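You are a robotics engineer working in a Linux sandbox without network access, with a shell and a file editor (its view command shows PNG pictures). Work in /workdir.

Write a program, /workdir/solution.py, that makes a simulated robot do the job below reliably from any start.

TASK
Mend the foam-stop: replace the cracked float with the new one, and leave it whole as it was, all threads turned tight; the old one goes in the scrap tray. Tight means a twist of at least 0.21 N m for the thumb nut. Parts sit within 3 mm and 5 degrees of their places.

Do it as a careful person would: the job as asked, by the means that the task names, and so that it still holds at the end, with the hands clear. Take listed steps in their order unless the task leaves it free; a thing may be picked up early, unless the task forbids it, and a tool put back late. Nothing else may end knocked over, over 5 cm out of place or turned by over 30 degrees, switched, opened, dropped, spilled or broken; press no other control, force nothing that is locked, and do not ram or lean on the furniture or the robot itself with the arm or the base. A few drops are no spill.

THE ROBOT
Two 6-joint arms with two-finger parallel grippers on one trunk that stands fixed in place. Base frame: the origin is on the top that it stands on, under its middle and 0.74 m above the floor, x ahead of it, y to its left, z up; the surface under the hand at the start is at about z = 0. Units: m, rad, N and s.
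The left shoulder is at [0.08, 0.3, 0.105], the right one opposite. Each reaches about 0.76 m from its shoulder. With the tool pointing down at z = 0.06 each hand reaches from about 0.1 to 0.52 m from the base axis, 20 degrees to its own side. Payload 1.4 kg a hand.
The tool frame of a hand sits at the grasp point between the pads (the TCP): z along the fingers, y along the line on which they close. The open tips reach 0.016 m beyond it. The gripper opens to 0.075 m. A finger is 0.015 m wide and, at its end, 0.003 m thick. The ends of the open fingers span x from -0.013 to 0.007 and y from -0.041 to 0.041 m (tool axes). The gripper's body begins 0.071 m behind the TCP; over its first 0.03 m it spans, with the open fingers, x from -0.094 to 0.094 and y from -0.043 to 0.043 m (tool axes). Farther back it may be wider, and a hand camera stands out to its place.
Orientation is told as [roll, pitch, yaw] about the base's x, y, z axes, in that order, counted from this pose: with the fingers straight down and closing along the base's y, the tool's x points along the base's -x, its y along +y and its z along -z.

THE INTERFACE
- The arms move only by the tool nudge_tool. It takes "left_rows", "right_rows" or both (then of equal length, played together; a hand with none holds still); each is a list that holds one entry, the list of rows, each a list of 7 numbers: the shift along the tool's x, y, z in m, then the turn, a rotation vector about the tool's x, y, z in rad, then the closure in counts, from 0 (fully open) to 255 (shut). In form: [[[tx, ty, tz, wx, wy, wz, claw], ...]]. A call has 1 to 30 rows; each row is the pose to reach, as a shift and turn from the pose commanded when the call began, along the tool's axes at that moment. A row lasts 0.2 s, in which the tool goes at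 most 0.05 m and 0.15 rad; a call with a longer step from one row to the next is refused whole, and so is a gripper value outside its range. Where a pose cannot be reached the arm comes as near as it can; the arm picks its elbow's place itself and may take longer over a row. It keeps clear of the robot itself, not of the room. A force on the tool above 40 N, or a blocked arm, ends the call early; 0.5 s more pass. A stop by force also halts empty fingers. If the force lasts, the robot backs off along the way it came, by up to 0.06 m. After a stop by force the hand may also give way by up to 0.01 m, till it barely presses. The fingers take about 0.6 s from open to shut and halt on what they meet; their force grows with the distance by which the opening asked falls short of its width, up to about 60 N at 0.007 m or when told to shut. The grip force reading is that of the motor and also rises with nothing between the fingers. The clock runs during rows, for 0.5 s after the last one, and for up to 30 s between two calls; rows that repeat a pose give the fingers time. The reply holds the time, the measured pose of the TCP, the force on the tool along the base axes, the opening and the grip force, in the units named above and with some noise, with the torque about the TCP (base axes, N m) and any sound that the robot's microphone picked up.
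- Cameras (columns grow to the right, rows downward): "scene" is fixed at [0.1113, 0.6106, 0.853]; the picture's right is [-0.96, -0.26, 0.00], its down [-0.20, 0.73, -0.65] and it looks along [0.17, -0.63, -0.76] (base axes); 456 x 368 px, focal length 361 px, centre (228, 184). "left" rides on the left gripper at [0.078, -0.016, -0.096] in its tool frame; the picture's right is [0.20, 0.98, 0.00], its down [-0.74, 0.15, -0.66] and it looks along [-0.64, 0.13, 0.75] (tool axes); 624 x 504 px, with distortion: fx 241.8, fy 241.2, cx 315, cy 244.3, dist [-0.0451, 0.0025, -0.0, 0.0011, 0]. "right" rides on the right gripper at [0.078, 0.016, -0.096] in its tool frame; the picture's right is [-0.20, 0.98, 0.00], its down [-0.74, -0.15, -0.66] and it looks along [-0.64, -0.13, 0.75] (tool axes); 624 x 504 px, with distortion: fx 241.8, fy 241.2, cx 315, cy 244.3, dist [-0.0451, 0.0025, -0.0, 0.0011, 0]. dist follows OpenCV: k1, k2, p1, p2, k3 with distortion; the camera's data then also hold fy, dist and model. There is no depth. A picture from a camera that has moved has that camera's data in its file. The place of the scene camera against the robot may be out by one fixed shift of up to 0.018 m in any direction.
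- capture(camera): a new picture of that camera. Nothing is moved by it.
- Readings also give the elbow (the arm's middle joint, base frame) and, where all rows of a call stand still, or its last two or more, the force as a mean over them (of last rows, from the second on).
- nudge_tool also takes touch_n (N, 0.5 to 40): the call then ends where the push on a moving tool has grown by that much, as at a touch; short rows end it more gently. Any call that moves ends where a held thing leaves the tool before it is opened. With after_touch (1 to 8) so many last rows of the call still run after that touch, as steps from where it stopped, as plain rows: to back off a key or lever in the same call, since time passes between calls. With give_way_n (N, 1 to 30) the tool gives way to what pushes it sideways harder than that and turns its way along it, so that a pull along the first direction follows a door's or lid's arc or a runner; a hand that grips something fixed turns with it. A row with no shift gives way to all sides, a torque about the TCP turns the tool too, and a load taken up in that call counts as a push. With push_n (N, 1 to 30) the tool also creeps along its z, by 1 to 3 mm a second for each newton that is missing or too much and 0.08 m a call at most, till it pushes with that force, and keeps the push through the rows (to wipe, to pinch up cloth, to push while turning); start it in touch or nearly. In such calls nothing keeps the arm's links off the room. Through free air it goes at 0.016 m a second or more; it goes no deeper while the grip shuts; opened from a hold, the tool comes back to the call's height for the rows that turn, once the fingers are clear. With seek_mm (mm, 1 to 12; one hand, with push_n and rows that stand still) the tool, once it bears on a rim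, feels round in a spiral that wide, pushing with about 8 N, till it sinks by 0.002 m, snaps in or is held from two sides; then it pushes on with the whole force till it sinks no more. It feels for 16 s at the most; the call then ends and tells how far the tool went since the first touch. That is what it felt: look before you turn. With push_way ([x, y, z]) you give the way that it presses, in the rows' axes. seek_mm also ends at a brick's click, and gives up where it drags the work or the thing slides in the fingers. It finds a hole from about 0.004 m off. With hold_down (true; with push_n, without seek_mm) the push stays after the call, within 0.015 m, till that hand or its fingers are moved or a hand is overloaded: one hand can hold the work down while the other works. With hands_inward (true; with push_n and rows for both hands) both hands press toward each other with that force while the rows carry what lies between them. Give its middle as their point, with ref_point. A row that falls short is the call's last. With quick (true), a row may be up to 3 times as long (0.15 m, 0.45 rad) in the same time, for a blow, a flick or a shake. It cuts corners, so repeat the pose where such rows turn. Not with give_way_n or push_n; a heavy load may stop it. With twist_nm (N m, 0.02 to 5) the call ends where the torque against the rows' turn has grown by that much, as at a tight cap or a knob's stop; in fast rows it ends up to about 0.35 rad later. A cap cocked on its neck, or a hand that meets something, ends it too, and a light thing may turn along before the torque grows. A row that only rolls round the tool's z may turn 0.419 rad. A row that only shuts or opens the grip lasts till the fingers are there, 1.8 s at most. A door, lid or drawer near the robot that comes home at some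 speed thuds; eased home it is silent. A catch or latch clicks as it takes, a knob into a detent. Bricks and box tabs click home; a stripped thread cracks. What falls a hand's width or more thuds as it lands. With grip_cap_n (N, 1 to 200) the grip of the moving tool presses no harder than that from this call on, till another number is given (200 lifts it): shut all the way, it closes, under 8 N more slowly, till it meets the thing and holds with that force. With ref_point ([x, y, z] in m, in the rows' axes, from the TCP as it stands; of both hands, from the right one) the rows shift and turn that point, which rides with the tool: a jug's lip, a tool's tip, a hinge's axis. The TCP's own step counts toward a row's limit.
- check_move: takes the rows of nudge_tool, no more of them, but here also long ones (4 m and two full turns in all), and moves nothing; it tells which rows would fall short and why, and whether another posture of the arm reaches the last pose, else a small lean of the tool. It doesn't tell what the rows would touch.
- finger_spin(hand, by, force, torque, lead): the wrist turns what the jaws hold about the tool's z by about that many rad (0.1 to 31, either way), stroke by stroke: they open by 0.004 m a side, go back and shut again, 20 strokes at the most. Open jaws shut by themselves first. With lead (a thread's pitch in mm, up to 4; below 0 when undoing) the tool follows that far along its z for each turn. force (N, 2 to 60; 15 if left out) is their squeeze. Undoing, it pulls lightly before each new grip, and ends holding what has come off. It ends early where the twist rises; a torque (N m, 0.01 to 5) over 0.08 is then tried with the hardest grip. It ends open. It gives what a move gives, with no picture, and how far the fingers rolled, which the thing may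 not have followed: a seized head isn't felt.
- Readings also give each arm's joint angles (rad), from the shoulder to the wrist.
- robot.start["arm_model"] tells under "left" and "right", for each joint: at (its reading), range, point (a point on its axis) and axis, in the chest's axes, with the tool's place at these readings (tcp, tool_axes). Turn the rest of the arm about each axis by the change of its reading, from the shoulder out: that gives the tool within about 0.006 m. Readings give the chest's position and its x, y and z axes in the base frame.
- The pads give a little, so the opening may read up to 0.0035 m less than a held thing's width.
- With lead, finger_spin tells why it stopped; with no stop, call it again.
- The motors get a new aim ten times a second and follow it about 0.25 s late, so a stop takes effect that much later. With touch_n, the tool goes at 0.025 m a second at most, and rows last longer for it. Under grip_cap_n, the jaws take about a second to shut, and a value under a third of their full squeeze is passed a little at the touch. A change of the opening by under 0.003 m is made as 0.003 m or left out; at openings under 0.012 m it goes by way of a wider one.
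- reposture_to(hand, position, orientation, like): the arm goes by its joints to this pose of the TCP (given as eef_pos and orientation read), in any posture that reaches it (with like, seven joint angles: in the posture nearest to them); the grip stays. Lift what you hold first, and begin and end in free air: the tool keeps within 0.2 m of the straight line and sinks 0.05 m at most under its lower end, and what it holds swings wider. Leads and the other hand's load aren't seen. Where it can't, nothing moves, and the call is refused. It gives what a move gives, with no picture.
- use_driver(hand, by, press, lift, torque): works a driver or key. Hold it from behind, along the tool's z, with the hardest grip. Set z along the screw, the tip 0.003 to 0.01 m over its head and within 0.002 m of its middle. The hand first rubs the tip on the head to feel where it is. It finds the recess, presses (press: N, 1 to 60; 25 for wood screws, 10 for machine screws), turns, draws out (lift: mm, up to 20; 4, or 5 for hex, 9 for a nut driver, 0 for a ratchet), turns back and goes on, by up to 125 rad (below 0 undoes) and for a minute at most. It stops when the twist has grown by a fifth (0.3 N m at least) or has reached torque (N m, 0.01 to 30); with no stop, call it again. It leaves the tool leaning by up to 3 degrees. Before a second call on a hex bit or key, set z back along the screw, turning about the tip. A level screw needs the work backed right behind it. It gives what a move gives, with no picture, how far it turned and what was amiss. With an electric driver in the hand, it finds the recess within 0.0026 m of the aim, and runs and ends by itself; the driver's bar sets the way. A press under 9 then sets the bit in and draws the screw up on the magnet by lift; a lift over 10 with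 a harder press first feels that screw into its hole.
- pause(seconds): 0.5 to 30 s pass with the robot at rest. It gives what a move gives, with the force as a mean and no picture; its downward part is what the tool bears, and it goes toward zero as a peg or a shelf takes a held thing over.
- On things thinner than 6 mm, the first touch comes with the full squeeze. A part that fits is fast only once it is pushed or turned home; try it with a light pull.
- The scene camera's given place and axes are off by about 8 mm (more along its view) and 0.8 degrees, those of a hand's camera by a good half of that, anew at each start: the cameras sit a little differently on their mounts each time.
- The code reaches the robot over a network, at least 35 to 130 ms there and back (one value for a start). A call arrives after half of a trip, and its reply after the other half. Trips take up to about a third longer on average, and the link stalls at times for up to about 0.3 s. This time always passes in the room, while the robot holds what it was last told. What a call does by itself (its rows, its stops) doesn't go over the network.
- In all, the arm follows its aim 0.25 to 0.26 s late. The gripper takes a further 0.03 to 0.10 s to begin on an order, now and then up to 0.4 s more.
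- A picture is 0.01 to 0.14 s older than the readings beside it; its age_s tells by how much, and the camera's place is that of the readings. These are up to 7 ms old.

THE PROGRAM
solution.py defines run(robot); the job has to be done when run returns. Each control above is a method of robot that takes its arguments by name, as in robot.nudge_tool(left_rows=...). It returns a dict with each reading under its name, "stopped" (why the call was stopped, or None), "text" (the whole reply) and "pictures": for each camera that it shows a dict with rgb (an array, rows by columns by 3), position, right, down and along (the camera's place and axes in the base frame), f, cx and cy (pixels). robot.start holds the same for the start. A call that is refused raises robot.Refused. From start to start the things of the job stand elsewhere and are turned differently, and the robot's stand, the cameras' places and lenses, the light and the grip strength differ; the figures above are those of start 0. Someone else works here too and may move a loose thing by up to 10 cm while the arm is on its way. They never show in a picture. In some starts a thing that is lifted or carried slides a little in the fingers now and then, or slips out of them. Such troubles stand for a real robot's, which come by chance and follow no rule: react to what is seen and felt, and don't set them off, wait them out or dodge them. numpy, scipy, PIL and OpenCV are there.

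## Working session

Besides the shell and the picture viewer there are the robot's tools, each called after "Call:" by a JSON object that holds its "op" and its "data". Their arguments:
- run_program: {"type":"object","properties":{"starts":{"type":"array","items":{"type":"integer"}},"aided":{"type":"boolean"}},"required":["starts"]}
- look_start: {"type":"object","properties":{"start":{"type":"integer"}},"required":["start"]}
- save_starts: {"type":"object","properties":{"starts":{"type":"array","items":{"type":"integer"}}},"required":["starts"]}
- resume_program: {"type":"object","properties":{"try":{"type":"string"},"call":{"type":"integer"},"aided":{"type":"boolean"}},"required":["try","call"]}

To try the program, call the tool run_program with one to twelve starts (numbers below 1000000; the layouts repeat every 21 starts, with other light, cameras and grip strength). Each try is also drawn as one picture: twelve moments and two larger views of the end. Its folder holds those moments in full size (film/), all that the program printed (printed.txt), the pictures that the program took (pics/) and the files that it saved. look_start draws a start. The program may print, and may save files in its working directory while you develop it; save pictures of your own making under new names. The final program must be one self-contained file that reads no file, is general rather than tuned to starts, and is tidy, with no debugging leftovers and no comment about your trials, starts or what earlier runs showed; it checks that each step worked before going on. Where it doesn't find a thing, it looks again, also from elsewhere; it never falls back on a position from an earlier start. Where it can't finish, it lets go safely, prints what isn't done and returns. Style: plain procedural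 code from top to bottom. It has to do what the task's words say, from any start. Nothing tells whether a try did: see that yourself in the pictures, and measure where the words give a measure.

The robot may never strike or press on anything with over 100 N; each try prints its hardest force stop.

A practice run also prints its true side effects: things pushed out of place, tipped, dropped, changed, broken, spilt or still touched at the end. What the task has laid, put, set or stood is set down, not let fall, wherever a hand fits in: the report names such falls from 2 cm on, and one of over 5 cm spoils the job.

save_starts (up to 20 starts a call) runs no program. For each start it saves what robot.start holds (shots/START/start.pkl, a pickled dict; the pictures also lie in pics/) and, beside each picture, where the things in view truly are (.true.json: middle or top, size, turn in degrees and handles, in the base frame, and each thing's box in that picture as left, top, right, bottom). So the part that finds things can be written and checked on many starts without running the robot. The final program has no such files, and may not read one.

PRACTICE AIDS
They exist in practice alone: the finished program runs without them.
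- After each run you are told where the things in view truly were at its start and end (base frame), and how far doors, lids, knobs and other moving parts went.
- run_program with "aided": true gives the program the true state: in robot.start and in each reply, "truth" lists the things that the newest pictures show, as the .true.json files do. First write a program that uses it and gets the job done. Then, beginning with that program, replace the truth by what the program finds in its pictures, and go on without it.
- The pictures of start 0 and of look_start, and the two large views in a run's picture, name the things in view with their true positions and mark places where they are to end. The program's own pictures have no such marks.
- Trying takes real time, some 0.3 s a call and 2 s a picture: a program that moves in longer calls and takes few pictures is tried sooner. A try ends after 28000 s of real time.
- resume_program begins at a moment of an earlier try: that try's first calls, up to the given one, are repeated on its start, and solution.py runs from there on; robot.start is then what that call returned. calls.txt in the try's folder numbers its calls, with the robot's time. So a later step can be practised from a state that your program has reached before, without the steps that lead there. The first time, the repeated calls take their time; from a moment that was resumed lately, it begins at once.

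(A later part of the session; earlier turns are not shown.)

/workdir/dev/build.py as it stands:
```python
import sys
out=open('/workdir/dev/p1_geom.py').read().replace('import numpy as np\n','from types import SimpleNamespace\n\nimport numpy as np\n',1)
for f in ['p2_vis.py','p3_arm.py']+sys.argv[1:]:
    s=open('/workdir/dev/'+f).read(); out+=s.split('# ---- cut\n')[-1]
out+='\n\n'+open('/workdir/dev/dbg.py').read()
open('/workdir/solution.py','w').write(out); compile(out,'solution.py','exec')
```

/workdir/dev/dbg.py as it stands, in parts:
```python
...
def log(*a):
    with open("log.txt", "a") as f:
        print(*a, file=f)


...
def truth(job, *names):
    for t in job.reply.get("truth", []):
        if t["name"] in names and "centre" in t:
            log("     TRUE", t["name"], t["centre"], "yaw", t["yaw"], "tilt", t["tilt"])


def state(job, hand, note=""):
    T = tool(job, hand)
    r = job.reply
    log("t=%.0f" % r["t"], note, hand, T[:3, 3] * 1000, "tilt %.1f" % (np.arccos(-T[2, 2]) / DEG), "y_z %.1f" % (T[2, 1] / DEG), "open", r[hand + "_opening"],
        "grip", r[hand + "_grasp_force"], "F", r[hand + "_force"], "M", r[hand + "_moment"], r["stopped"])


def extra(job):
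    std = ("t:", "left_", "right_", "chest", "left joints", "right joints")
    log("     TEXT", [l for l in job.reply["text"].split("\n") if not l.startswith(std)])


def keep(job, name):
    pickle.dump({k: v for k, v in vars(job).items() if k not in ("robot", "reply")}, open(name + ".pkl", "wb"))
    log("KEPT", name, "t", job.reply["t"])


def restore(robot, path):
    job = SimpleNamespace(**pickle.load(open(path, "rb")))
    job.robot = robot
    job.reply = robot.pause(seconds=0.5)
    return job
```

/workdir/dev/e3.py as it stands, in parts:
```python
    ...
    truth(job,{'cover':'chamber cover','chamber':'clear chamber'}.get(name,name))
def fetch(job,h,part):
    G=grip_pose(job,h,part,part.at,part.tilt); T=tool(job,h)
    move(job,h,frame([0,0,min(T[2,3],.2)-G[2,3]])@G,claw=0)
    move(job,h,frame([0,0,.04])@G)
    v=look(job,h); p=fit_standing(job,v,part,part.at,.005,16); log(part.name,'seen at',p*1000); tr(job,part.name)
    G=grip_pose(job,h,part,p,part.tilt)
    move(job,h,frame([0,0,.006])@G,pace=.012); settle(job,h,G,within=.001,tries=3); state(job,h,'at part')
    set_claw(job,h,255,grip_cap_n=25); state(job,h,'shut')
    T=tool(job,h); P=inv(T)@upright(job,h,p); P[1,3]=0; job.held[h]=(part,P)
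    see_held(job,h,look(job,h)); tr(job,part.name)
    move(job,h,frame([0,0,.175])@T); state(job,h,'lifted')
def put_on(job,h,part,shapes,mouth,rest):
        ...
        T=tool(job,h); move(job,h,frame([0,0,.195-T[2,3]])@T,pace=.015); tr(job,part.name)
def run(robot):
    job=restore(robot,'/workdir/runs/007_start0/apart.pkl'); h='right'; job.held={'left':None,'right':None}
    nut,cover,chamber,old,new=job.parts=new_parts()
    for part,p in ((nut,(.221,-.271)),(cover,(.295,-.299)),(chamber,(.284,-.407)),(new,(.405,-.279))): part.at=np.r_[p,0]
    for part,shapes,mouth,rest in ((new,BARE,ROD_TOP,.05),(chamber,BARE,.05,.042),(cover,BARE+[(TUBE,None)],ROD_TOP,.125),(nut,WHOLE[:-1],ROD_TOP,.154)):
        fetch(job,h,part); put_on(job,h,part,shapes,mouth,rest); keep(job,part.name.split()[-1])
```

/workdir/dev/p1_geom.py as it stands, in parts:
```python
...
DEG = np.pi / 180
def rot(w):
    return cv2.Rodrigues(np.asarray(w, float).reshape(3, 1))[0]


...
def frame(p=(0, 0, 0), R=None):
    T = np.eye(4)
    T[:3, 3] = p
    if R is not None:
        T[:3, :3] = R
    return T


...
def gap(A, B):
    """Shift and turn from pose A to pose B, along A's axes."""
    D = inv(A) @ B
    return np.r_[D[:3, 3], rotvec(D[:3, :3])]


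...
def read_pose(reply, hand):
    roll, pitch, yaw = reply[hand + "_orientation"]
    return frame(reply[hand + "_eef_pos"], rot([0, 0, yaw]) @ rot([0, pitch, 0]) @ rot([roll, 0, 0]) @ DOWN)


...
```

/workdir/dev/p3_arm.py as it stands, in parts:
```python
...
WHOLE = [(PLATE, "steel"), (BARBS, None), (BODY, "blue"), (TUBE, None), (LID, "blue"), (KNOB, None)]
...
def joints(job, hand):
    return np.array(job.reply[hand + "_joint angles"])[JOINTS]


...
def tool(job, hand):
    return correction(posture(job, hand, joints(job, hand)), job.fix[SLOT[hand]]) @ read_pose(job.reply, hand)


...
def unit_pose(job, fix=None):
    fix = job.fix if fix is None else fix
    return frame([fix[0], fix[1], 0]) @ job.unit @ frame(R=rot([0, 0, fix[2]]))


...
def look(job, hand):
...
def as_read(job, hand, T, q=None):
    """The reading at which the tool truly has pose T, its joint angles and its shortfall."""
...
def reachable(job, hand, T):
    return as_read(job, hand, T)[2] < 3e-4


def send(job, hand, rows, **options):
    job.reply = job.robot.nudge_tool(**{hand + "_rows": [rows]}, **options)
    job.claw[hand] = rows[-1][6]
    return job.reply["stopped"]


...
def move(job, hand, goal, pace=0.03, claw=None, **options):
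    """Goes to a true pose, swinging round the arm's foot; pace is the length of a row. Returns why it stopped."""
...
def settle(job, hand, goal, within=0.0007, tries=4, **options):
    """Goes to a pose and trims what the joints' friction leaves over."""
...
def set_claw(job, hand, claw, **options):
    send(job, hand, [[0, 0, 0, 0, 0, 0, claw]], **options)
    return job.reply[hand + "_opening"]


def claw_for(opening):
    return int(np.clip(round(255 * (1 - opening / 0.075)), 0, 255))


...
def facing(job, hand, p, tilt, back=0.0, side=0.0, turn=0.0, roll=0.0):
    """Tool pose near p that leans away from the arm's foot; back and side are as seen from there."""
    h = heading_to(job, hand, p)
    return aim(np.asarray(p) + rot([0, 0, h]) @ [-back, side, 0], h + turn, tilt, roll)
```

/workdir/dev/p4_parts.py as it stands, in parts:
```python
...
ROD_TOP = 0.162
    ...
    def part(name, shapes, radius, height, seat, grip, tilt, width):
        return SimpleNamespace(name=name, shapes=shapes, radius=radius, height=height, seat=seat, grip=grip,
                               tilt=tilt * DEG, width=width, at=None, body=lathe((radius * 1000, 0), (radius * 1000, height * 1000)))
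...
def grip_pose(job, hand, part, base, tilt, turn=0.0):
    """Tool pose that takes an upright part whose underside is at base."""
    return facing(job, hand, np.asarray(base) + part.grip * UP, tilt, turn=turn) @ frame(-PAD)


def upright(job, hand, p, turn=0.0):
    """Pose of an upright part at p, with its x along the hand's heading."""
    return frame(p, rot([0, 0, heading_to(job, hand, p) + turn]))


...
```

```bash
cd /workdir; cat runs/008_start0/log.txt | cut -c1-190; cat runs/008_start0/printed.txt | tail
```

```text
  fit 1 new float [(0.88, 99)]
new float seen at [ 401.32 -280.54    0.61]
     TRUE new float [0.405, -0.279, 0.02] yaw 111.0 tilt 0
t=262 at part right [ 398.57 -280.7    35.65] tilt 29.9 y_z -0.4 open 0.0748 grip 0.0 F [0.1, 0.3, -0.5] M [0.01, 0.01, 0.0] None
t=265 shut right [ 397.76 -280.3    33.66] tilt 29.9 y_z -0.3 open 0.0316 grip 22.1 F [-0.2, -0.3, -0.2] M [0.03, 0.0, -0.03] None
  fit 2 held new float [(0.71, 57)]
     in hand shift [ 0.04  0.06 -0.74 -0.06 -0.55 -0.  ]
     TRUE new float [0.405, -0.279, 0.02] yaw 110.0 tilt 0
t=266 lifted right [ 397.51 -280.34  207.79] tilt 29.8 y_z -0.3 open 0.0316 grip 23.0 F [-1.3, -0.9, -1.4] M [0.0, -0.04, 0.02] None
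  fit 3 unit [(0.81, 157)]
  fit 4 held new float [(0.65, 51)]
     in hand shift [-0.36 -0.13 -0.13 -0.11  0.21 -0.  ]
  rod [ 296.05 -153.25  161.69] F [ 295.93 -153.28    0.  ] part [ 293.84 -153.92  170.56]
     TRUE new float [0.294, -0.152, 0.189] yaw 139.0 tilt 2
t=270 z 0.167 right [ 292.7  -153.99  200.59] tilt 29.6 y_z -0.3 open 0.0316 grip 22.2 F [0.7, 0.1, 0.1] M [-0.01, 0.01, 0.01] None
     off [-0.57  0.66 -0.04]
     TRUE new float [0.295, -0.15, 0.186] yaw 139.0 tilt 1
t=272 z 0.164 right [ 293.27 -155.29  197.66] tilt 29.9 y_z -0.2 open 0.0316 grip 22.5 F [0.9, 0.7, 1.0] M [0.0, -0.01, -0.01] None
     off [ 0.09 -0.48  0.05]
     TRUE new float [0.296, -0.151, 0.183] yaw 139.0 tilt 1
t=273 z 0.160 right [ 292.77 -154.5   194.67] tilt 29.6 y_z -0.2 open 0.0316 grip 22.5 F [-1.0, -0.3, -2.3] M [-0.02, -0.05, 0.0] None
     off [-0.57  0.18  1.04]
     TRUE new float [0.296, -0.151, 0.18] yaw 139.0 tilt 1
t=274 z 0.156 right [ 293.03 -155.61  190.06] tilt 29.4 y_z -0.2 open 0.0316 grip 22.1 F [0.4, 0.0, -0.2] M [0.01, 0.0, -0.03] None
     off [-0.43 -0.99  0.42]
     TRUE new float [0.296, -0.151, 0.175] yaw 139.0 tilt 1
t=278 z 0.060 right [ 291.56 -154.9    92.32] tilt 28.8 y_z 0.1 open 0.0316 grip 22.5 F [0.4, -0.3, 0.8] M [0.0, 0.1, 0.01] None
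     off [-2.25 -0.34 -1.35]
     TRUE new float [0.296, -0.152, 0.078] yaw 139.0 tilt 1
t=280 z 0.048 right [ 290.73 -155.71   87.04] tilt 28.7 y_z 0.2 open 0.0316 grip 22.4 F [0.0, 0.1, 0.6] M [0.0, 0.03, 0.02] stopped in row 6 (right hand): the force on the tool changed by as
     off [-3.18 -1.18  5.36]
     TRUE new float [0.295, -0.153, 0.072] yaw 139.0 tilt 1
     TRUE new float [0.295, -0.152, 0.07] yaw 139.0 tilt 0
     TRUE new float [0.295, -0.152, 0.07] yaw 139.0 tilt 0
KEPT float t 283.6
  fit 5 chamber [(0.91, 60)]
chamber seen at [ 280.67 -410.84   -0.42]
     TRUE clear chamber [0.284, -0.407, 0.045] yaw -148.0 tilt 0
t=290 at part right [ 278.45 -409.85   79.37] tilt 25.2 y_z 0.2 open 0.0745 grip 0.0 F [-0.3, 1.5, 0.6] M [0.03, -0.05, -0.02] None
t=292 shut right [ 278.94 -410.25   78.86] tilt 25.2 y_z 0.1 open 0.0518 grip 23.6 F [0.4, -0.8, 0.3] M [-0.01, -0.01, 0.02] None
  fit 6 held chamber [(0.68, 40)]
     in hand shift [ 0.89 -0.25 -0.16 -0.54 -0.98  0.  ]
     TRUE clear chamber [0.283, -0.409, 0.045] yaw -149.0 tilt 0
t=293 lifted right [ 277.71 -408.89  250.47] tilt 24.5 y_z -0.1 open 0.0518 grip 23.0 F [-0.9, 0.4, -1.1] M [-0.02, -0.02, -0.01] None
  fit 7 unit [(0.84, 180)]
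  fit 8 held chamber [(0.63, 37)]
     in hand shift [-0.55 -0.38  0.05 -0.1  -0.06 -0.  ]
  rod [ 296.28 -153.62   49.65] F [ 296.01 -153.28    0.  ] part [ 297.2  -154.57  101.18]
     TRUE clear chamber [0.296, -0.154, 0.146] yaw -90.0 tilt 2
t=300 z 0.070 right [ 295.64 -154.94  149.33] tilt 24.2 y_z 0.7 open 0.0518 grip 23.1 F [-0.3, 0.6, -0.5] M [0.0, 0.03, 0.01] None
     off [-0.2  -0.63  0.26]
     TRUE clear chamber [0.295, -0.154, 0.115] yaw -90.0 tilt 1
t=302 z 0.058 right [ 295.68 -154.08  137.81] tilt 24.3 y_z 0.7 open 0.0518 grip 23.5 F [-0.1, 0.4, -0.6] M [-0.04, 0.03, 0.02] None
     off [-0.02  0.31  0.74]
     TRUE clear chamber [0.296, -0.154, 0.104] yaw -90.0 tilt 1
t=303 z 0.055 right [ 295.67 -154.69  134.11] tilt 24.3 y_z 0.6 open 0.0518 grip 23.1 F [0.0, 0.3, -1.1] M [-0.01, -0.02, 0.0] None
     off [ 0.05 -0.43  0.04]
     TRUE clear chamber [0.296, -0.154, 0.1] yaw -91.0 tilt 1
t=304 z 0.052 right [ 296.36 -154.    131.12] tilt 24.3 y_z 1.0 open 0.0518 grip 23.3 F [0.3, -0.4, -0.6] M [-0.03, 0.0, -0.02] None
     off [0.48 0.69 0.05]
     TRUE clear chamber [0.296, -0.153, 0.097] yaw -91.0 tilt 1
t=305 z 0.048 right [ 296.24 -152.92  127.21] tilt 24.4 y_z 1.0 open 0.0518 grip 23.1 F [0.1, 1.0, 0.5] M [0.04, 0.02, -0.04] None
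     off [0.5  1.85 0.14]
     TRUE clear chamber [0.296, -0.152, 0.093] yaw -91.0 tilt 1
t=306 z 0.044 right [ 295.64 -152.82  124.72] tilt 24.3 y_z 1.1 open 0.0518 grip 23.1 F [0.7, 0.4, -1.4] M [0.02, 0.0, 0.01] None
     off [-0.32  1.99  1.66]
     TRUE clear chamber [0.296, -0.152, 0.091] yaw -91.0 tilt 1
t=307 z 0.040 right [ 296.22 -153.33  121.42] tilt 24.3 y_z 1.0 open 0.0518 grip 23.2 F [-0.7, 0.2, 2.7] M [0.04, 0.03, -0.01] None
     off [0.34 1.35 2.35]
     TRUE clear chamber [0.296, -0.152, 0.088] yaw -90.0 tilt 1
     TRUE clear chamber [0.295, -0.153, 0.087] yaw -90.0 tilt 0
     TRUE clear chamber [0.295, -0.153, 0.087] yaw -90.0 tilt 0
KEPT chamber t 309.9
  fit 9 cover [(0.86, 108)]
cover seen at [ 292.52 -301.78   -0.86]
     TRUE chamber cover [0.295, -0.299, 0.012] yaw -122.0 tilt 0
t=316 at part right [ 291.41 -301.72   20.2 ] tilt 14.9 y_z 0.1 open 0.075 grip 0.0 F [1.1, 0.0, 0.0] M [-0.01, 0.03, -0.03] None
t=318 shut right [ 290.21 -301.91   19.4 ] tilt 14.8 y_z 0.0 open 0.0552 grip 21.3 F [0.3, -0.3, 0.7] M [-0.01, -0.02, -0.02] None
  fit 10 held cover [(0.87, 87)]
     in hand shift [-0.35 -0.06  0.63 -0.29  0.18  0.  ]
     TRUE chamber cover [0.295, -0.3, 0.012] yaw -122.0 tilt 0
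t=320 lifted right [ 289.53 -301.81  191.58] tilt 14.6 y_z 0.0 open 0.0552 grip 21.5 F [-1.1, 0.2, -1.7] M [-0.01, 0.02, 0.0] None
  fit 11 unit [(0.83, 176)]
  fit 12 held cover [(0.78, 77)]
     in hand shift [ 0.03  0.12 -0.03 -0.2   0.42  0.  ]
  rod [ 295.8  -153.16  161.94] F [ 295.99 -153.25    0.  ] part [ 297.2 -152.3  173.2]
     TRUE chamber cover [0.297, -0.151, 0.184] yaw -90.0 tilt 1
t=324 z 0.167 right [ 294.85 -154.51  184.44] tilt 15.0 y_z 0.4 open 0.0552 grip 21.4 F [0.0, 0.4, 0.4] M [-0.02, 0.04, 0.0] None
     off [ 0.69 -0.08 -2.16]
     TRUE chamber cover [0.295, -0.152, 0.176] yaw -90.0 tilt 1
t=324 z 0.164 right [ 293.95 -154.61  184.13] tilt 15.2 y_z 0.6 open 0.0552 grip 21.6 F [1.4, 1.3, 0.9] M [-0.03, 0.0, -0.01] None
     off [-0.22 -0.1   0.54]
     TRUE chamber cover [0.295, -0.152, 0.175] yaw -90.0 tilt 0
t=326 z 0.160 right [ 294.22 -154.43  179.11] tilt 15.2 y_z 0.5 open 0.0552 grip 21.4 F [-0.2, -0.2, -0.4] M [-0.03, -0.01, 0.04] None
     off [ 0.08  0.05 -0.48]
     TRUE chamber cover [0.295, -0.152, 0.17] yaw -90.0 tilt 0
t=326 z 0.156 right [ 294.2  -154.35  175.38] tilt 15.7 y_z 0.5 open 0.0552 grip 21.0 F [1.2, -0.3, -0.1] M [-0.03, 0.0, 0.04] None
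     off [ 0.22  0.24 -0.19]
     TRUE chamber cover [0.295, -0.152, 0.167] yaw -90.0 tilt 1
t=328 z 0.135 right [ 293.4  -154.7   155.24] tilt 15.5 y_z 0.4 open 0.0552 grip 21.3 F [0.1, -0.2, -1.2] M [-0.02, 0.0, 0.03] None
     off [-0.62 -0.2   0.67]
     TRUE chamber cover [0.294, -0.152, 0.147] yaw -90.0 tilt 1
t=330 z 0.123 right [ 294.45 -154.34  145.13] tilt 15.5 y_z 0.4 open 0.0552 grip 21.3 F [0.5, 0.2, 2.2] M [0.02, 0.11, -0.01] None
     off [0.43 0.16 2.55]
     TRUE chamber cover [0.295, -0.152, 0.137] yaw -90.0 tilt 1
     TRUE chamber cover [0.295, -0.152, 0.137] yaw -90.0 tilt 0
     TRUE chamber cover [0.295, -0.152, 0.137] yaw -90.0 tilt 0
KEPT cover t 332.9
  fit 13 thumb nut [(0.96, 71)]
thumb nut seen at [ 219.08 -273.14   -0.68]
t=340 at part right [ 218.75 -271.95   69.67] tilt 8.9 y_z -0.0 open 0.0734 grip 0.0 F [0.1, 0.8, -0.1] M [-0.02, 0.02, -0.02] None
t=344 shut right [ 217.94 -272.35   67.99] tilt 8.8 y_z -0.0 open 0.0 grip 27.7 F [-0.1, 0.5, -0.3] M [0.03, 0.01, 0.0] None
  fit 14 held thumb nut [(0.99, 72)]
     in hand shift [-0.01 -0.69  0.03  0.19  1.85 -0.  ]
     TRUE thumb nut [0.221, -0.271, 0.01] yaw -137.0 tilt 0
t=345 lifted right [ 217.88 -272.64  195.94] tilt 8.5 y_z -0.0 open 0.0 grip 27.3 F [0.6, 0.6, 0.3] M [-0.03, 0.01, 0.01] None
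  fit 15 unit [(0.88, 202)]
  fit 16 held thumb nut [(0.0, 0)]
  rod [ 295.82 -153.43  161.23] F [ 296.01 -153.26    0.  ] part [ 265.57 -222.35  147.27]
     TRUE thumb nut [0.221, -0.271, 0.01] yaw -137.0 tilt 0
t=350 z 0.167 right [ 273.17 -206.61  219.37] tilt 10.8 y_z -0.1 open 0.0 grip 27.4 F [-0.3, -0.9, -1.6] M [-0.04, -0.04, -0.02] None
     off [-19.22 -52.61 -15.42]
     TRUE thumb nut [0.221, -0.271, 0.01] yaw -137.0 tilt 0
t=352 z 0.164 right [ 280.68 -190.53  221.48] tilt 11.1 y_z -0.1 open 0.0 grip 27.3 F [0.3, 0.2, 0.3] M [-0.01, 0.03, 0.02] None
     off [-11.43 -36.2  -10.29]
     TRUE thumb nut [0.221, -0.271, 0.01] yaw -137.0 tilt 0
t=353 z 0.160 right [ 284.68 -177.52  221.8 ] tilt 10.9 y_z -0.1 open 0.0 grip 26.7 F [-0.8, 0.4, -0.4] M [0.01, 0.03, -0.06] None
     off [ -7.61 -23.06  -5.98]
     TRUE thumb nut [0.221, -0.271, 0.01] yaw -137.0 tilt 0
t=355 z 0.156 right [ 291.83 -159.14  221.91] tilt 11.2 y_z -0.3 open 0.0 grip 27.3 F [-1.0, -0.3, -1.1] M [0.01, 0.03, -0.04] None
     off [-0.18 -4.52 -1.86]
     TRUE thumb nut [0.221, -0.271, 0.01] yaw -137.0 tilt 0
t=356 z 0.152 right [ 292.66 -154.67  220.11] tilt 10.8 y_z -0.3 open 0.0 grip 27.6 F [-0.5, -0.2, 0.1] M [-0.03, 0.01, 0.02] None
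     off [ 0.24 -0.25  0.32]
     TRUE thumb nut [0.221, -0.271, 0.01] yaw -137.0 tilt 0
     TRUE thumb nut [0.221, -0.271, 0.01] yaw -137.0 tilt 0
KEPT nut t 357.2
```

```bash
cd /workdir; grep -n "" runs/008_start0/calls.txt | sed -n '258,285p' | cut -c1-260; python3 - <<'EOF'
import pickle,numpy as np
np.set_printoptions(precision=3,suppress=True)
j=pickle.load(open('runs/008_start0/nut.pkl','rb')); m=j['model']['right']
for k in range(7): print(k,np.array(m['point'][k])+j['chest'],np.array(m['axis'][k]),m['range'][k],m['at'][k])
EOF
```

```text
258:258 326.5 s nudge_tool
259:259 328.1 s nudge_tool
260:260 330.1 s nudge_tool
261:261 330.1 s capture
262:262 331.6 s nudge_tool
263:263 332.9 s nudge_tool
264:264 334.5 s nudge_tool
265:265 336.1 s nudge_tool
266:266 336.3 s capture
267:267 337.1 s nudge_tool
268:268 337.9 s nudge_tool
269:269 338.7 s nudge_tool
270:270 339.5 s nudge_tool
271:271 343.6 s nudge_tool
272:272 343.7 s capture
273:273 345.4 s nudge_tool
274:274 346.6 s nudge_tool
275:275 347.6 s nudge_tool
276:276 347.7 s capture
277:277 349.7 s nudge_tool
278:278 351.5 s nudge_tool
279:279 353.0 s nudge_tool
280:280 354.7 s nudge_tool
281:281 355.9 s nudge_tool
282:282 356.0 s capture
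283:283 357.2 s nudge_tool
0 [ 0.06  -0.3    0.064] [0. 0. 1.] [-2.58309, 3.01942] 0.00681
1 [ 0.08  -0.3    0.105] [-0.007  1.     0.   ] [-1.53589, 2.05949] 0.46373
2 [ 0.08  -0.3    0.105] [0. 0. 0.] [0.0, 0.0] 0.0
3 [ 0.198 -0.299  0.341] [-0.007  1.     0.   ] [0.03491, 3.05433] 1.28439
4 [ 0.45  -0.297  0.357] [-0.007  1.     0.   ] [-1.53589, 1.53589] 1.4289
5 [ 0.487 -0.297  0.282] [-0.999 -0.007  0.035] [0.03491, 3.10669] 1.56504
6 [ 0.446 -0.297  0.248] [-0.036  0.005 -0.999] [-2.05949, 2.05949] 0.00628
```

```bash
cd /workdir/dev; python3 - <<'EOF'
s=open('e3.py').read()
s=s[:s.index('def run(')].replace("def fetch(job,h,part):\n    G=grip_pose(job,h,part,part.at,part.tilt)","def fetch(job,h,part,turn=0):\n    G=grip_pose(job,h,part,part.at,part.tilt,turn)").replace("G=grip_pose(job,h,part,p,part.tilt)","G=grip_pose(job,h,part,p,part.tilt,turn)").replace("upright(job,h,p); P[1","upright(job,h,p,turn); P[1")
s+='''
def check(job,h,poses):
    read=read_pose(job.reply,h); q=None; rows=[]
    for T in poses:
        R,q,_=as_read(job,h,T,q); rows.append([*map(float,gap(read,R)),0])
    return job.robot.check_move(**{h+'_rows':[rows]}).get(h+' hand would fall short')
def run(robot):
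    job=restore(robot,'/workdir/runs/008_start0/cover.pkl'); h='right'; nut=job.parts[0]
    move(job,h,facing(job,h,[.3,-.3,.18],15*DEG),claw=0)
    rs=np.arange(.26,.075,-.01)
    for z in (.02,.036,.08,.19):
        for turn in (0,30,60,90):
            out=[]
            for tilt in (0,9,15,25,30):
                t=check(job,h,[facing(job,h,[.06+r,-.3,z],tilt*DEG,turn=turn*DEG) for r in rs])
                k=int(t.split()[1].strip(',')) if t else 0
                out.append('%d:%.2f'%(tilt,rs[k-1]) if t else '%d:ok'%tilt)
            log(z,turn,out,t and t[t.index('('):][:130])
    for turn in (0,-30,-50,-70):
        t=check(job,h,[grip_pose(job,h,nut,nut.at,nut.tilt,turn*DEG)]); log(turn,t)
        if not t: break
    fetch(job,h,nut,turn*DEG); put_on(job,h,nut,WHOLE[:-1],ROD_TOP,.154); keep(job,'nut')
    F=unit_pose(job)[:3,3]
    def over(z,deep=.005):
        for tilt in np.arange(0,12,.5):
            G=facing(job,h,F+[0,0,z],tilt*DEG)@frame([0,0,-deep])
            if reachable(job,h,frame([0,0,.001])@G): return G
    def roll(by,rise=0,rate=.41,**o):
        n=int(np.ceil(abs(by)/rate)); rows=[[0,0,-rise*k/n,0,0,by*k/n,job.claw[h]] for k in range(1,n+1)]
        return send(job,h,rows,**o)
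    G=over(.162); tot=0
    settle(job,h,G,claw=claw_for(.044))
    for k in range(13):
        roll(-1.9-gap(G,tool(job,h))[5]); 
        a=gap(G,tool(job,h))[5]; settle(job,h,G@frame(R=rot([0,0,a])),within=.001,tries=2); state(job,h,'at nut')
        set_claw(job,h,255,grip_cap_n=12); state(job,h,'shut'); a=joints(job,h)[5]
        st=roll(1.9-gap(G,tool(job,h))[5],-.0008,twist_nm=.1); tot+=joints(job,h)[5]-a; state(job,h,'turned %.2f'%(tot/6.283)); truth(job,'thumb nut'); extra(job)
        if k==8: keep(job,'nearly')
        if st and tot>30: break
        set_claw(job,h,claw_for(.044))
    keep(job,'snug'); look(job,h); truth(job,'thumb nut','chamber cover')
'''
open('e4.py','w').write(s)
EOF
python3 build.py p4_parts.py e4.py
```

```text
(no output)
```

Call:
{"op": "resume_program", "data": {"try": "008_start0", "call": 263, "aided": true}}

```text
start 0: the program ran to its end; ended at 465 s after 159 calls; force stops 0; side effects: fob nut is still touched; picture: runs/009_start0/film.png
truly, at the start (base frame, m): new float middle [0.405, -0.279, 0.02], turned 111.0 degrees; clear chamber middle [0.295, -0.152, 0.087], turned -90.0 degrees; chamber cover middle [0.295, -0.152, 0.136], turned -90.0 degrees; thumb nut middle [0.295, -0.152, 0.158], turned -90.0 degrees; cracked float middle [0.295, -0.152, 0.07], turned -90.0 degrees; scrap tray top [0.457, 0.327, 0.004], turned -115.0 degrees; scrap tray middle [0.457, 0.327, 0.015], turned -115.0 degrees; cup of pale blue paint middle [0.155, 0.128, 0.045], turned -78.0 degrees; leaflet middle [0.575, -0.016, 0.133], turned -103.0 degrees
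truly, at the end (base frame, m): new float middle [0.295, -0.152, 0.07], turned 139.0 degrees; clear chamber middle [0.295, -0.152, 0.087], turned -90.0 degrees; chamber cover middle [0.295, -0.152, 0.136], turned -90.0 degrees; thumb nut middle [0.295, -0.152, 0.158], turned -86.0 degrees; cracked float middle [0.46, 0.333, 0.024], turned -23.0 degrees; scrap tray top [0.457, 0.327, 0.004], turned -115.0 degrees; scrap tray middle [0.457, 0.327, 0.015], turned -115.0 degrees; leaflet middle [0.575, -0.016, 0.133], turned -103.0 degrees; cup of pale blue paint middle [0.155, 0.128, 0.045], turned -78.0 degrees
```

```bash
cd /workdir; cat runs/009_start0/log.txt | cut -c1-230; cat runs/009_start0/printed.txt | tail
```

```text
0.02 0 ['0:0.15', '9:0.17', '15:0.19', '25:0.19', '30:0.20'] (row 7: the arm would meet the robot's body; short by 0.004 m and 0.0 rad; no clear posture reaches the last pose from here)
0.02 30 ['0:0.15', '9:0.16', '15:0.16', '25:0.16', '30:0.15'] (row 12: the arm would meet the robot's body; short by 0.012 m and 0.0 rad; no clear posture reaches the last pose from here)
0.02 60 ['0:0.11', '9:0.12', '15:0.12', '25:0.12', '30:0.12'] (row 15: the arm would meet the robot's body; short by 0.01 m and 0.0 rad; no clear posture reaches the last pose from here)
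0.02 90 ['0:0.12', '9:0.12', '15:0.12', '25:0.12', '30:0.12'] (row 15: the arm would meet the robot's body; short by 0.01 m and 0.0 rad; no clear posture reaches the last pose from here)
0.036 0 ['0:0.15', '9:0.17', '15:0.18', '25:0.20', '30:0.20'] (row 7: the arm would meet the robot's body; short by 0.008 m and 0.0 rad; no clear posture reaches the last pose from here)
0.036 30 ['0:0.14', '9:0.15', '15:0.16', '25:0.17', '30:0.17'] (row 10: the arm would meet the robot's body; short by 0.006 m and 0.0 rad; no clear posture reaches the last pose from here)
0.036 60 ['0:0.11', '9:0.12', '15:0.12', '25:0.13', '30:0.13'] (row 14: the arm would meet the robot's body; short by 0.009 m and 0.0 rad; no clear posture reaches the last pose from here)
0.036 90 ['0:0.12', '9:0.12', '15:0.12', '25:0.12', '30:0.12'] (row 15: the arm would meet the robot's body; short by 0.01 m and 0.0 rad; no clear posture reaches the last pose from here)
0.08 0 ['0:0.12', '9:0.14', '15:0.16', '25:0.18', '30:0.20'] (row 7: the arm would meet the robot's body; short by 0.005 m and 0.0 rad; no clear posture reaches the last pose from here; it do
0.08 30 ['0:0.11', '9:0.13', '15:0.14', '25:0.15', '30:0.16'] (row 11: the arm would meet the robot's body; short by 0.004 m and 0.0 rad; no clear posture reaches the last pose from here)
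0.08 60 ['0:0.10', '9:0.11', '15:0.11', '25:0.12', '30:0.12'] (row 15: the arm would meet the robot's body; short by 0.01 m and 0.0 rad; no clear posture reaches the last pose from here)
0.08 90 ['0:0.11', '9:0.11', '15:0.11', '25:0.11', '30:0.11'] (row 16: the arm would meet the robot's body; short by 0.009 m and 0.0 rad; no clear posture reaches the last pose from here)
0.19 0 ['0:0.26', '9:0.13', '15:0.10', '25:0.08', '30:ok'] None
0.19 30 ['0:0.26', '9:0.14', '15:0.12', '25:0.10', '30:0.10'] (row 17: joint 4 at its end (1 is at the shoulder); short by 0.007 m and 0.0 rad; no clear posture reaches the last pose from here
0.19 60 ['0:0.26', '9:0.18', '15:0.16', '25:0.16', '30:0.16'] (row 11: joint 4 at its end (1 is at the shoulder); short by 0.009 m and 0.0 rad; no clear posture reaches the last pose from here
0.19 90 ['0:0.26', '9:0.26', '15:0.26', '25:0.26', '30:0.26'] (row 1: joint 4 at its end (1 is at the shoulder); short by 0.005 m and 0.279 rad; no clear posture reaches the last pose from her
0 row 1 (row 1: the arm would meet the robot's body; short by 0.029 m and 0.035 rad; no clear posture reaches the last pose from here; it does with the tool turned by [-0.209, 0.14, -0.035] rad about the base axes)
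-30 None
  fit 1 thumb nut [(0.93, 70)]
thumb nut seen at [ 219.31 -272.33   -0.9 ]
     TRUE thumb nut [0.221, -0.271, 0.01] yaw -137.0 tilt 0
t=355 at part right [ 218.55 -272.09   19.33] tilt 8.8 y_z -0.1 open 0.0734 grip 0.1 F [-0.4, 0.1, 0.0] M [0.02, -0.01, 0.02] None
t=358 shut right [ 218.45 -272.79   18.84] tilt 8.9 y_z -0.2 open 0.0311 grip 23.0 F [-0.4, 0.7, 0.1] M [0.03, -0.01, 0.0] None
  fit 2 held thumb nut [(0.88, 49)]
     in hand shift [-0.09 -0.05  0.23  0.    1.02 -0.  ]
     TRUE thumb nut [0.221, -0.272, 0.01] yaw -137.0 tilt 0
t=360 lifted right [ 217.38 -272.87  190.51] tilt 8.8 y_z -0.2 open 0.0311 grip 22.2 F [-0.1, 0.5, -1.9] M [0.03, -0.03, 0.05] None
  fit 3 unit [(0.87, 263)]
  fit 4 held thumb nut [(0.96, 54)]
     in hand shift [-0.91 -0.11  0.39 -0.03  0.36  0.  ]
  rod [ 295.96 -152.62  162.01] F [ 296.01 -153.26    0.  ] part [ 296.45 -152.57  170.77]
     TRUE thumb nut [0.296, -0.152, 0.18] yaw -85.0 tilt 1
t=364 z 0.167 right [ 295.68 -152.34  186.97] tilt 9.9 y_z -0.3 open 0.0311 grip 22.8 F [0.3, 0.1, 0.2] M [0.0, -0.02, -0.01] None
     off [-0.17  0.02  0.85]
     TRUE thumb nut [0.296, -0.151, 0.177] yaw -85.0 tilt 1
t=365 z 0.164 right [ 295.04 -153.36  183.43] tilt 10.4 y_z -0.1 open 0.0311 grip 22.4 F [0.7, 0.8, -0.4] M [-0.01, 0.0, -0.06] None
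     off [-0.69 -0.82  0.32]
     TRUE thumb nut [0.295, -0.151, 0.174] yaw -85.0 tilt 2
t=366 z 0.160 right [ 295.04 -152.27  180.23] tilt 10.4 y_z -0.2 open 0.0311 grip 22.6 F [-1.1, -1.0, 0.6] M [-0.01, 0.0, 0.02] None
     off [-0.68  0.24  1.11]
     TRUE thumb nut [0.295, -0.151, 0.171] yaw -85.0 tilt 2
t=368 z 0.156 right [ 294.81 -152.88  173.82] tilt 10.2 y_z -0.2 open 0.0311 grip 22.8 F [1.4, 0.4, 0.1] M [0.12, 0.19, 0.0] None
     off [-0.96 -0.43 -1.29]
     TRUE thumb nut [0.295, -0.152, 0.164] yaw -84.0 tilt 0
t=369 z 0.152 right [ 295.4  -153.68  173.32] tilt 10.0 y_z -0.2 open 0.0311 grip 22.3 F [-0.5, -0.6, 3.2] M [0.03, 0.08, 0.05] None
     off [-0.39 -1.26  2.21]
     TRUE thumb nut [0.295, -0.152, 0.164] yaw -84.0 tilt 0
     TRUE thumb nut [0.295, -0.152, 0.164] yaw -84.0 tilt 0
KEPT nut t 369.8
t=376 at nut right [ 296.6  -153.28  167.39] tilt 0.2 y_z -0.2 open 0.0442 grip 0.0 F [1.1, 0.8, 0.7] M [-0.02, 0.01, 0.01] None
t=377 shut right [ 296.9  -153.29  167.69] tilt 0.3 y_z -0.3 open 0.0308 grip 8.2 F [-1.1, 0.3, 0.2] M [-0.05, 0.03, -0.01] None
t=381 turned 0.55 right [ 295.44 -152.4   165.63] tilt 0.1 y_z -0.1 open 0.0308 grip 8.0 F [-0.1, 1.2, 0.2] M [-0.05, 0.02, 0.03] None
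     TRUE thumb nut [0.295, -0.152, 0.163] yaw 59.0 tilt 0
     TEXT []
t=386 at nut right [ 296.2  -152.38  167.59] tilt 0.3 y_z -0.3 open 0.0437 grip 0.0 F [-0.3, -0.3, 0.4] M [-0.05, 0.0, -0.02] None
t=388 shut right [ 296.41 -152.58  167.02] tilt 0.3 y_z 0.3 open 0.0311 grip 13.0 F [0.1, -0.3, 0.3] M [0.04, -0.01, -0.04] None
t=391 turned 1.11 right [ 295.55 -152.51  165.05] tilt 1.1 y_z -0.8 open 0.0308 grip 11.8 F [-1.4, -0.4, -0.2] M [0.07, -0.15, 0.04] None
     TRUE thumb nut [0.295, -0.152, 0.163] yaw -155.0 tilt 0
     TEXT []
t=395 at nut right [ 296.21 -152.78  167.02] tilt 0.3 y_z 0.3 open 0.044 grip 0.1 F [-0.3, 1.0, 0.8] M [0.01, 0.02, -0.01] None
t=397 shut right [ 296.21 -152.19  166.6 ] tilt 0.1 y_z -0.1 open 0.0314 grip 14.1 F [0.5, 0.4, -0.5] M [0.07, 0.01, -0.01] None
t=400 turned 1.66 right [ 295.45 -152.5   164.25] tilt 1.0 y_z -0.8 open 0.0314 grip 14.3 F [-2.3, -0.5, -0.2] M [0.07, -0.19, 0.05] None
     TRUE thumb nut [0.295, -0.152, 0.162] yaw -10.0 tilt 0
     TEXT []
t=404 at nut right [ 295.6  -153.38  166.79] tilt 0.3 y_z -0.3 open 0.0442 grip 0.1 F [-0.2, 0.3, 0.5] M [-0.03, 0.03, -0.01] None
t=406 shut right [ 295.9  -152.99  166.58] tilt 0.4 y_z -0.4 open 0.0314 grip 15.7 F [-0.5, -0.9, -0.6] M [0.04, -0.08, 0.04] None
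t=409 turned 2.21 right [ 296.52 -154.6   164.63] tilt 0.1 y_z -0.0 open 0.0314 grip 16.6 F [0.7, 1.7, 1.9] M [-0.06, 0.08, 0.04] None
     TRUE thumb nut [0.295, -0.152, 0.162] yaw 133.0 tilt 0
     TEXT []
t=414 at nut right [ 296.1  -152.98  167.6 ] tilt 0.0 y_z 0.0 open 0.0442 grip 0.1 F [-0.5, -0.1, -0.2] M [0.01, 0.02, -0.02] None
t=416 shut right [ 296.61 -152.89  167.2 ] tilt 0.2 y_z 0.1 open 0.0311 grip 10.7 F [-0.1, 0.0, -0.3] M [-0.06, -0.01, 0.01] None
t=418 turned 2.76 right [ 296.05 -152.9   165.05] tilt 0.9 y_z -0.8 open 0.0311 grip 10.9 F [0.2, 1.1, 0.6] M [-0.04, -0.1, 0.04] None
     TRUE thumb nut [0.295, -0.152, 0.161] yaw -85.0 tilt 0
     TEXT []
t=423 at nut right [ 296.4  -152.58  166.81] tilt 0.1 y_z 0.1 open 0.0442 grip 0.0 F [1.6, 0.1, -0.5] M [-0.02, -0.02, 0.06] None
t=424 shut right [ 295.91 -152.78  166.9 ] tilt 0.1 y_z 0.0 open 0.0308 grip 9.6 F [0.7, -0.1, -0.4] M [0.01, 0.02, -0.03] None
t=427 turned 3.32 right [ 295.84 -153.11  164.83] tilt 0.4 y_z -0.2 open 0.0308 grip 9.3 F [0.8, 0.6, -0.3] M [-0.11, 0.06, 0.01] None
     TRUE thumb nut [0.295, -0.152, 0.16] yaw 59.0 tilt 0
     TEXT []
t=432 at nut right [ 295.9  -153.28  166.8 ] tilt 0.0 y_z 0.0 open 0.0437 grip 0.0 F [-0.7, -0.3, -1.1] M [-0.01, 0.04, -0.02] None
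t=433 shut right [ 296.39 -152.99  166.47] tilt 0.5 y_z -0.5 open 0.0311 grip 13.9 F [0.0, 0.4, 1.5] M [-0.03, 0.02, -0.01] None
t=436 turned 3.87 right [ 296.22 -154.11  164.93] tilt 0.3 y_z -0.0 open 0.0311 grip 13.9 F [-0.7, -0.1, -1.0] M [0.01, -0.22, 0.06] None
     TRUE thumb nut [0.295, -0.152, 0.16] yaw -157.0 tilt 0
     TEXT []
t=441 at nut right [ 296.09 -153.68  166.99] tilt 0.2 y_z -0.2 open 0.044 grip 0.1 F [0.1, -0.2, -0.3] M [0.0, -0.02, 0.01] None
t=443 shut right [ 296.69 -153.48  167.69] tilt 0.3 y_z -0.3 open 0.0314 grip 13.2 F [-0.3, -1.2, 0.0] M [0.12, -0.12, 0.0] None
t=447 turned 4.42 right [ 295.84 -152.7   165.83] tilt 0.2 y_z -0.2 open 0.0314 grip 12.9 F [0.6, 1.6, 0.9] M [-0.03, -0.1, 0.06] None
     TRUE thumb nut [0.295, -0.152, 0.159] yaw -13.0 tilt 0
     TEXT []
t=451 at nut right [ 295.69 -153.68  166.4 ] tilt 0.1 y_z -0.1 open 0.0445 grip 0.0 F [0.5, -0.1, 0.0] M [-0.02, -0.02, -0.02] None
t=453 shut right [ 296.5  -152.89  167.29] tilt 0.4 y_z -0.4 open 0.0314 grip 12.2 F [1.4, 0.6, 0.0] M [-0.1, 0.13, -0.01] None
t=456 turned 4.98 right [ 296.03 -153.11  165.12] tilt 0.1 y_z -0.1 open 0.0314 grip 12.5 F [1.6, 1.5, 1.6] M [-0.11, 0.06, 0.03] None
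     TRUE thumb nut [0.295, -0.152, 0.159] yaw 131.0 tilt 0
     TEXT []
KEPT nearly t 455.7
t=460 at nut right [ 296.4  -153.38  166.2 ] tilt 0.0 y_z 0.0 open 0.0445 grip 0.1 F [0.2, -0.4, -0.6] M [0.01, 0.01, -0.04] None
t=462 shut right [ 296.1  -152.59  166.79] tilt 0.3 y_z -0.3 open 0.0311 grip 9.5 F [-0.6, -0.8, 1.4] M [-0.09, 0.17, 0.01] None
t=465 turned 5.52 right [ 295.54 -153.    164.94] tilt 0.8 y_z -0.2 open 0.0311 grip 9.5 F [1.0, -0.3, 0.2] M [-0.04, 0.05, 0.0] stopped in row 10 (right hand): the torque grew by the amount asked; the commanded pose is now the me
     TRUE thumb nut [0.295, -0.152, 0.158] yaw -86.0 tilt 0
     TEXT ['stopped in row 10 (right hand): the torque grew by the amount asked; the commanded pose is now the measured one']
KEPT snug t 465.3
     TRUE chamber cover [0.295, -0.152, 0.136] yaw -90.0 tilt 0
     TRUE thumb nut [0.295, -0.152, 0.158] yaw -86.0 tilt 0
```

```bash
cd /workdir/dev; tail -3 ../runs/009_start0/calls.txt
cat > e5.py <<'EOF'

def run(robot):
    job=restore(robot,'/workdir/runs/009_start0/snug.pkl'); h='right'
    look(job,h)
    def yaw(): return [t['yaw'] for t in job.reply['truth'] if t['name']=='thumb nut']
    set_claw(job,h,claw_for(.044)); c=job.claw[h]
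    send(job,h,[[0,0,0,0,0,-.4*k,c] for k in range(1,7)]); state(job,h,'back')
    set_claw(job,h,255,grip_cap_n=40); state(job,h,'shut'); a=joints(job,h)[5]; cmd=0
    def turn(d):
        send(job,h,[[0,0,0,0,0,d,255]]*4)
        r=job.reply; log('cmd %.3f q %.3f'%(cmd+d,joints(job,h)[5]-a),'M',r['right_moment'],'F',r['right_force'],yaw(),r['right_opening'],r['stopped'],[l for l in r['text'].split('\\n') if 'sound' in l or 'heard' in l or 'crack' in l],[k for k in r if not k.startswith(('left_','right_','chest')) and k not in('t','text','stopped','pictures','truth')])
        return d
    for i in range(30):
        cmd+=turn(.02)
        if job.reply['right_moment'][2]>.32: break
    log('LOOSEN')
    for i in range(22): cmd+=turn(-.02)
    log('TIGHTEN')
    set_claw(job,h,255,grip_cap_n=200)
    for i in range(45): cmd+=turn(.03)
    extra(job)
EOF
python3 build.py p4_parts.py e5.py
```

```text
420 461.6 s nudge_tool
421 465.3 s nudge_tool
422 465.4 s capture
```

Call:
{"op": "resume_program", "data": {"try": "009_start0", "call": 422, "aided": true}}

```text
start 0: the program ran to its end; ended at 606 s after 103 calls; force stops 0; side effects: fob nut is still touched; picture: runs/010_start0/film.png
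truly, at the start (base frame, m): new float middle [0.405, -0.279, 0.02], turned 111.0 degrees; clear chamber middle [0.295, -0.152, 0.087], turned -90.0 degrees; chamber cover middle [0.295, -0.152, 0.136], turned -90.0 degrees; thumb nut middle [0.295, -0.152, 0.158], turned -90.0 degrees; cracked float middle [0.295, -0.152, 0.07], turned -90.0 degrees; scrap tray top [0.457, 0.327, 0.004], turned -115.0 degrees; scrap tray middle [0.457, 0.327, 0.015], turned -115.0 degrees; cup of pale blue paint middle [0.155, 0.128, 0.045], turned -78.0 degrees; leaflet middle [0.575, -0.016, 0.133], turned -103.0 degrees
truly, at the end (base frame, m): new float middle [0.295, -0.152, 0.07], turned 139.0 degrees; clear chamber middle [0.295, -0.152, 0.087], turned -90.0 degrees; chamber cover middle [0.295, -0.152, 0.136], turned -90.0 degrees; thumb nut middle [0.295, -0.152, 0.158], turned -148.0 degrees; cracked float middle [0.46, 0.333, 0.024], turned -23.0 degrees; scrap tray top [0.457, 0.327, 0.004], turned -115.0 degrees; scrap tray middle [0.457, 0.327, 0.015], turned -115.0 degrees; leaflet middle [0.575, -0.016, 0.133], turned -103.0 degrees; cup of pale blue paint middle [0.155, 0.128, 0.045], turned -78.0 degrees
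```

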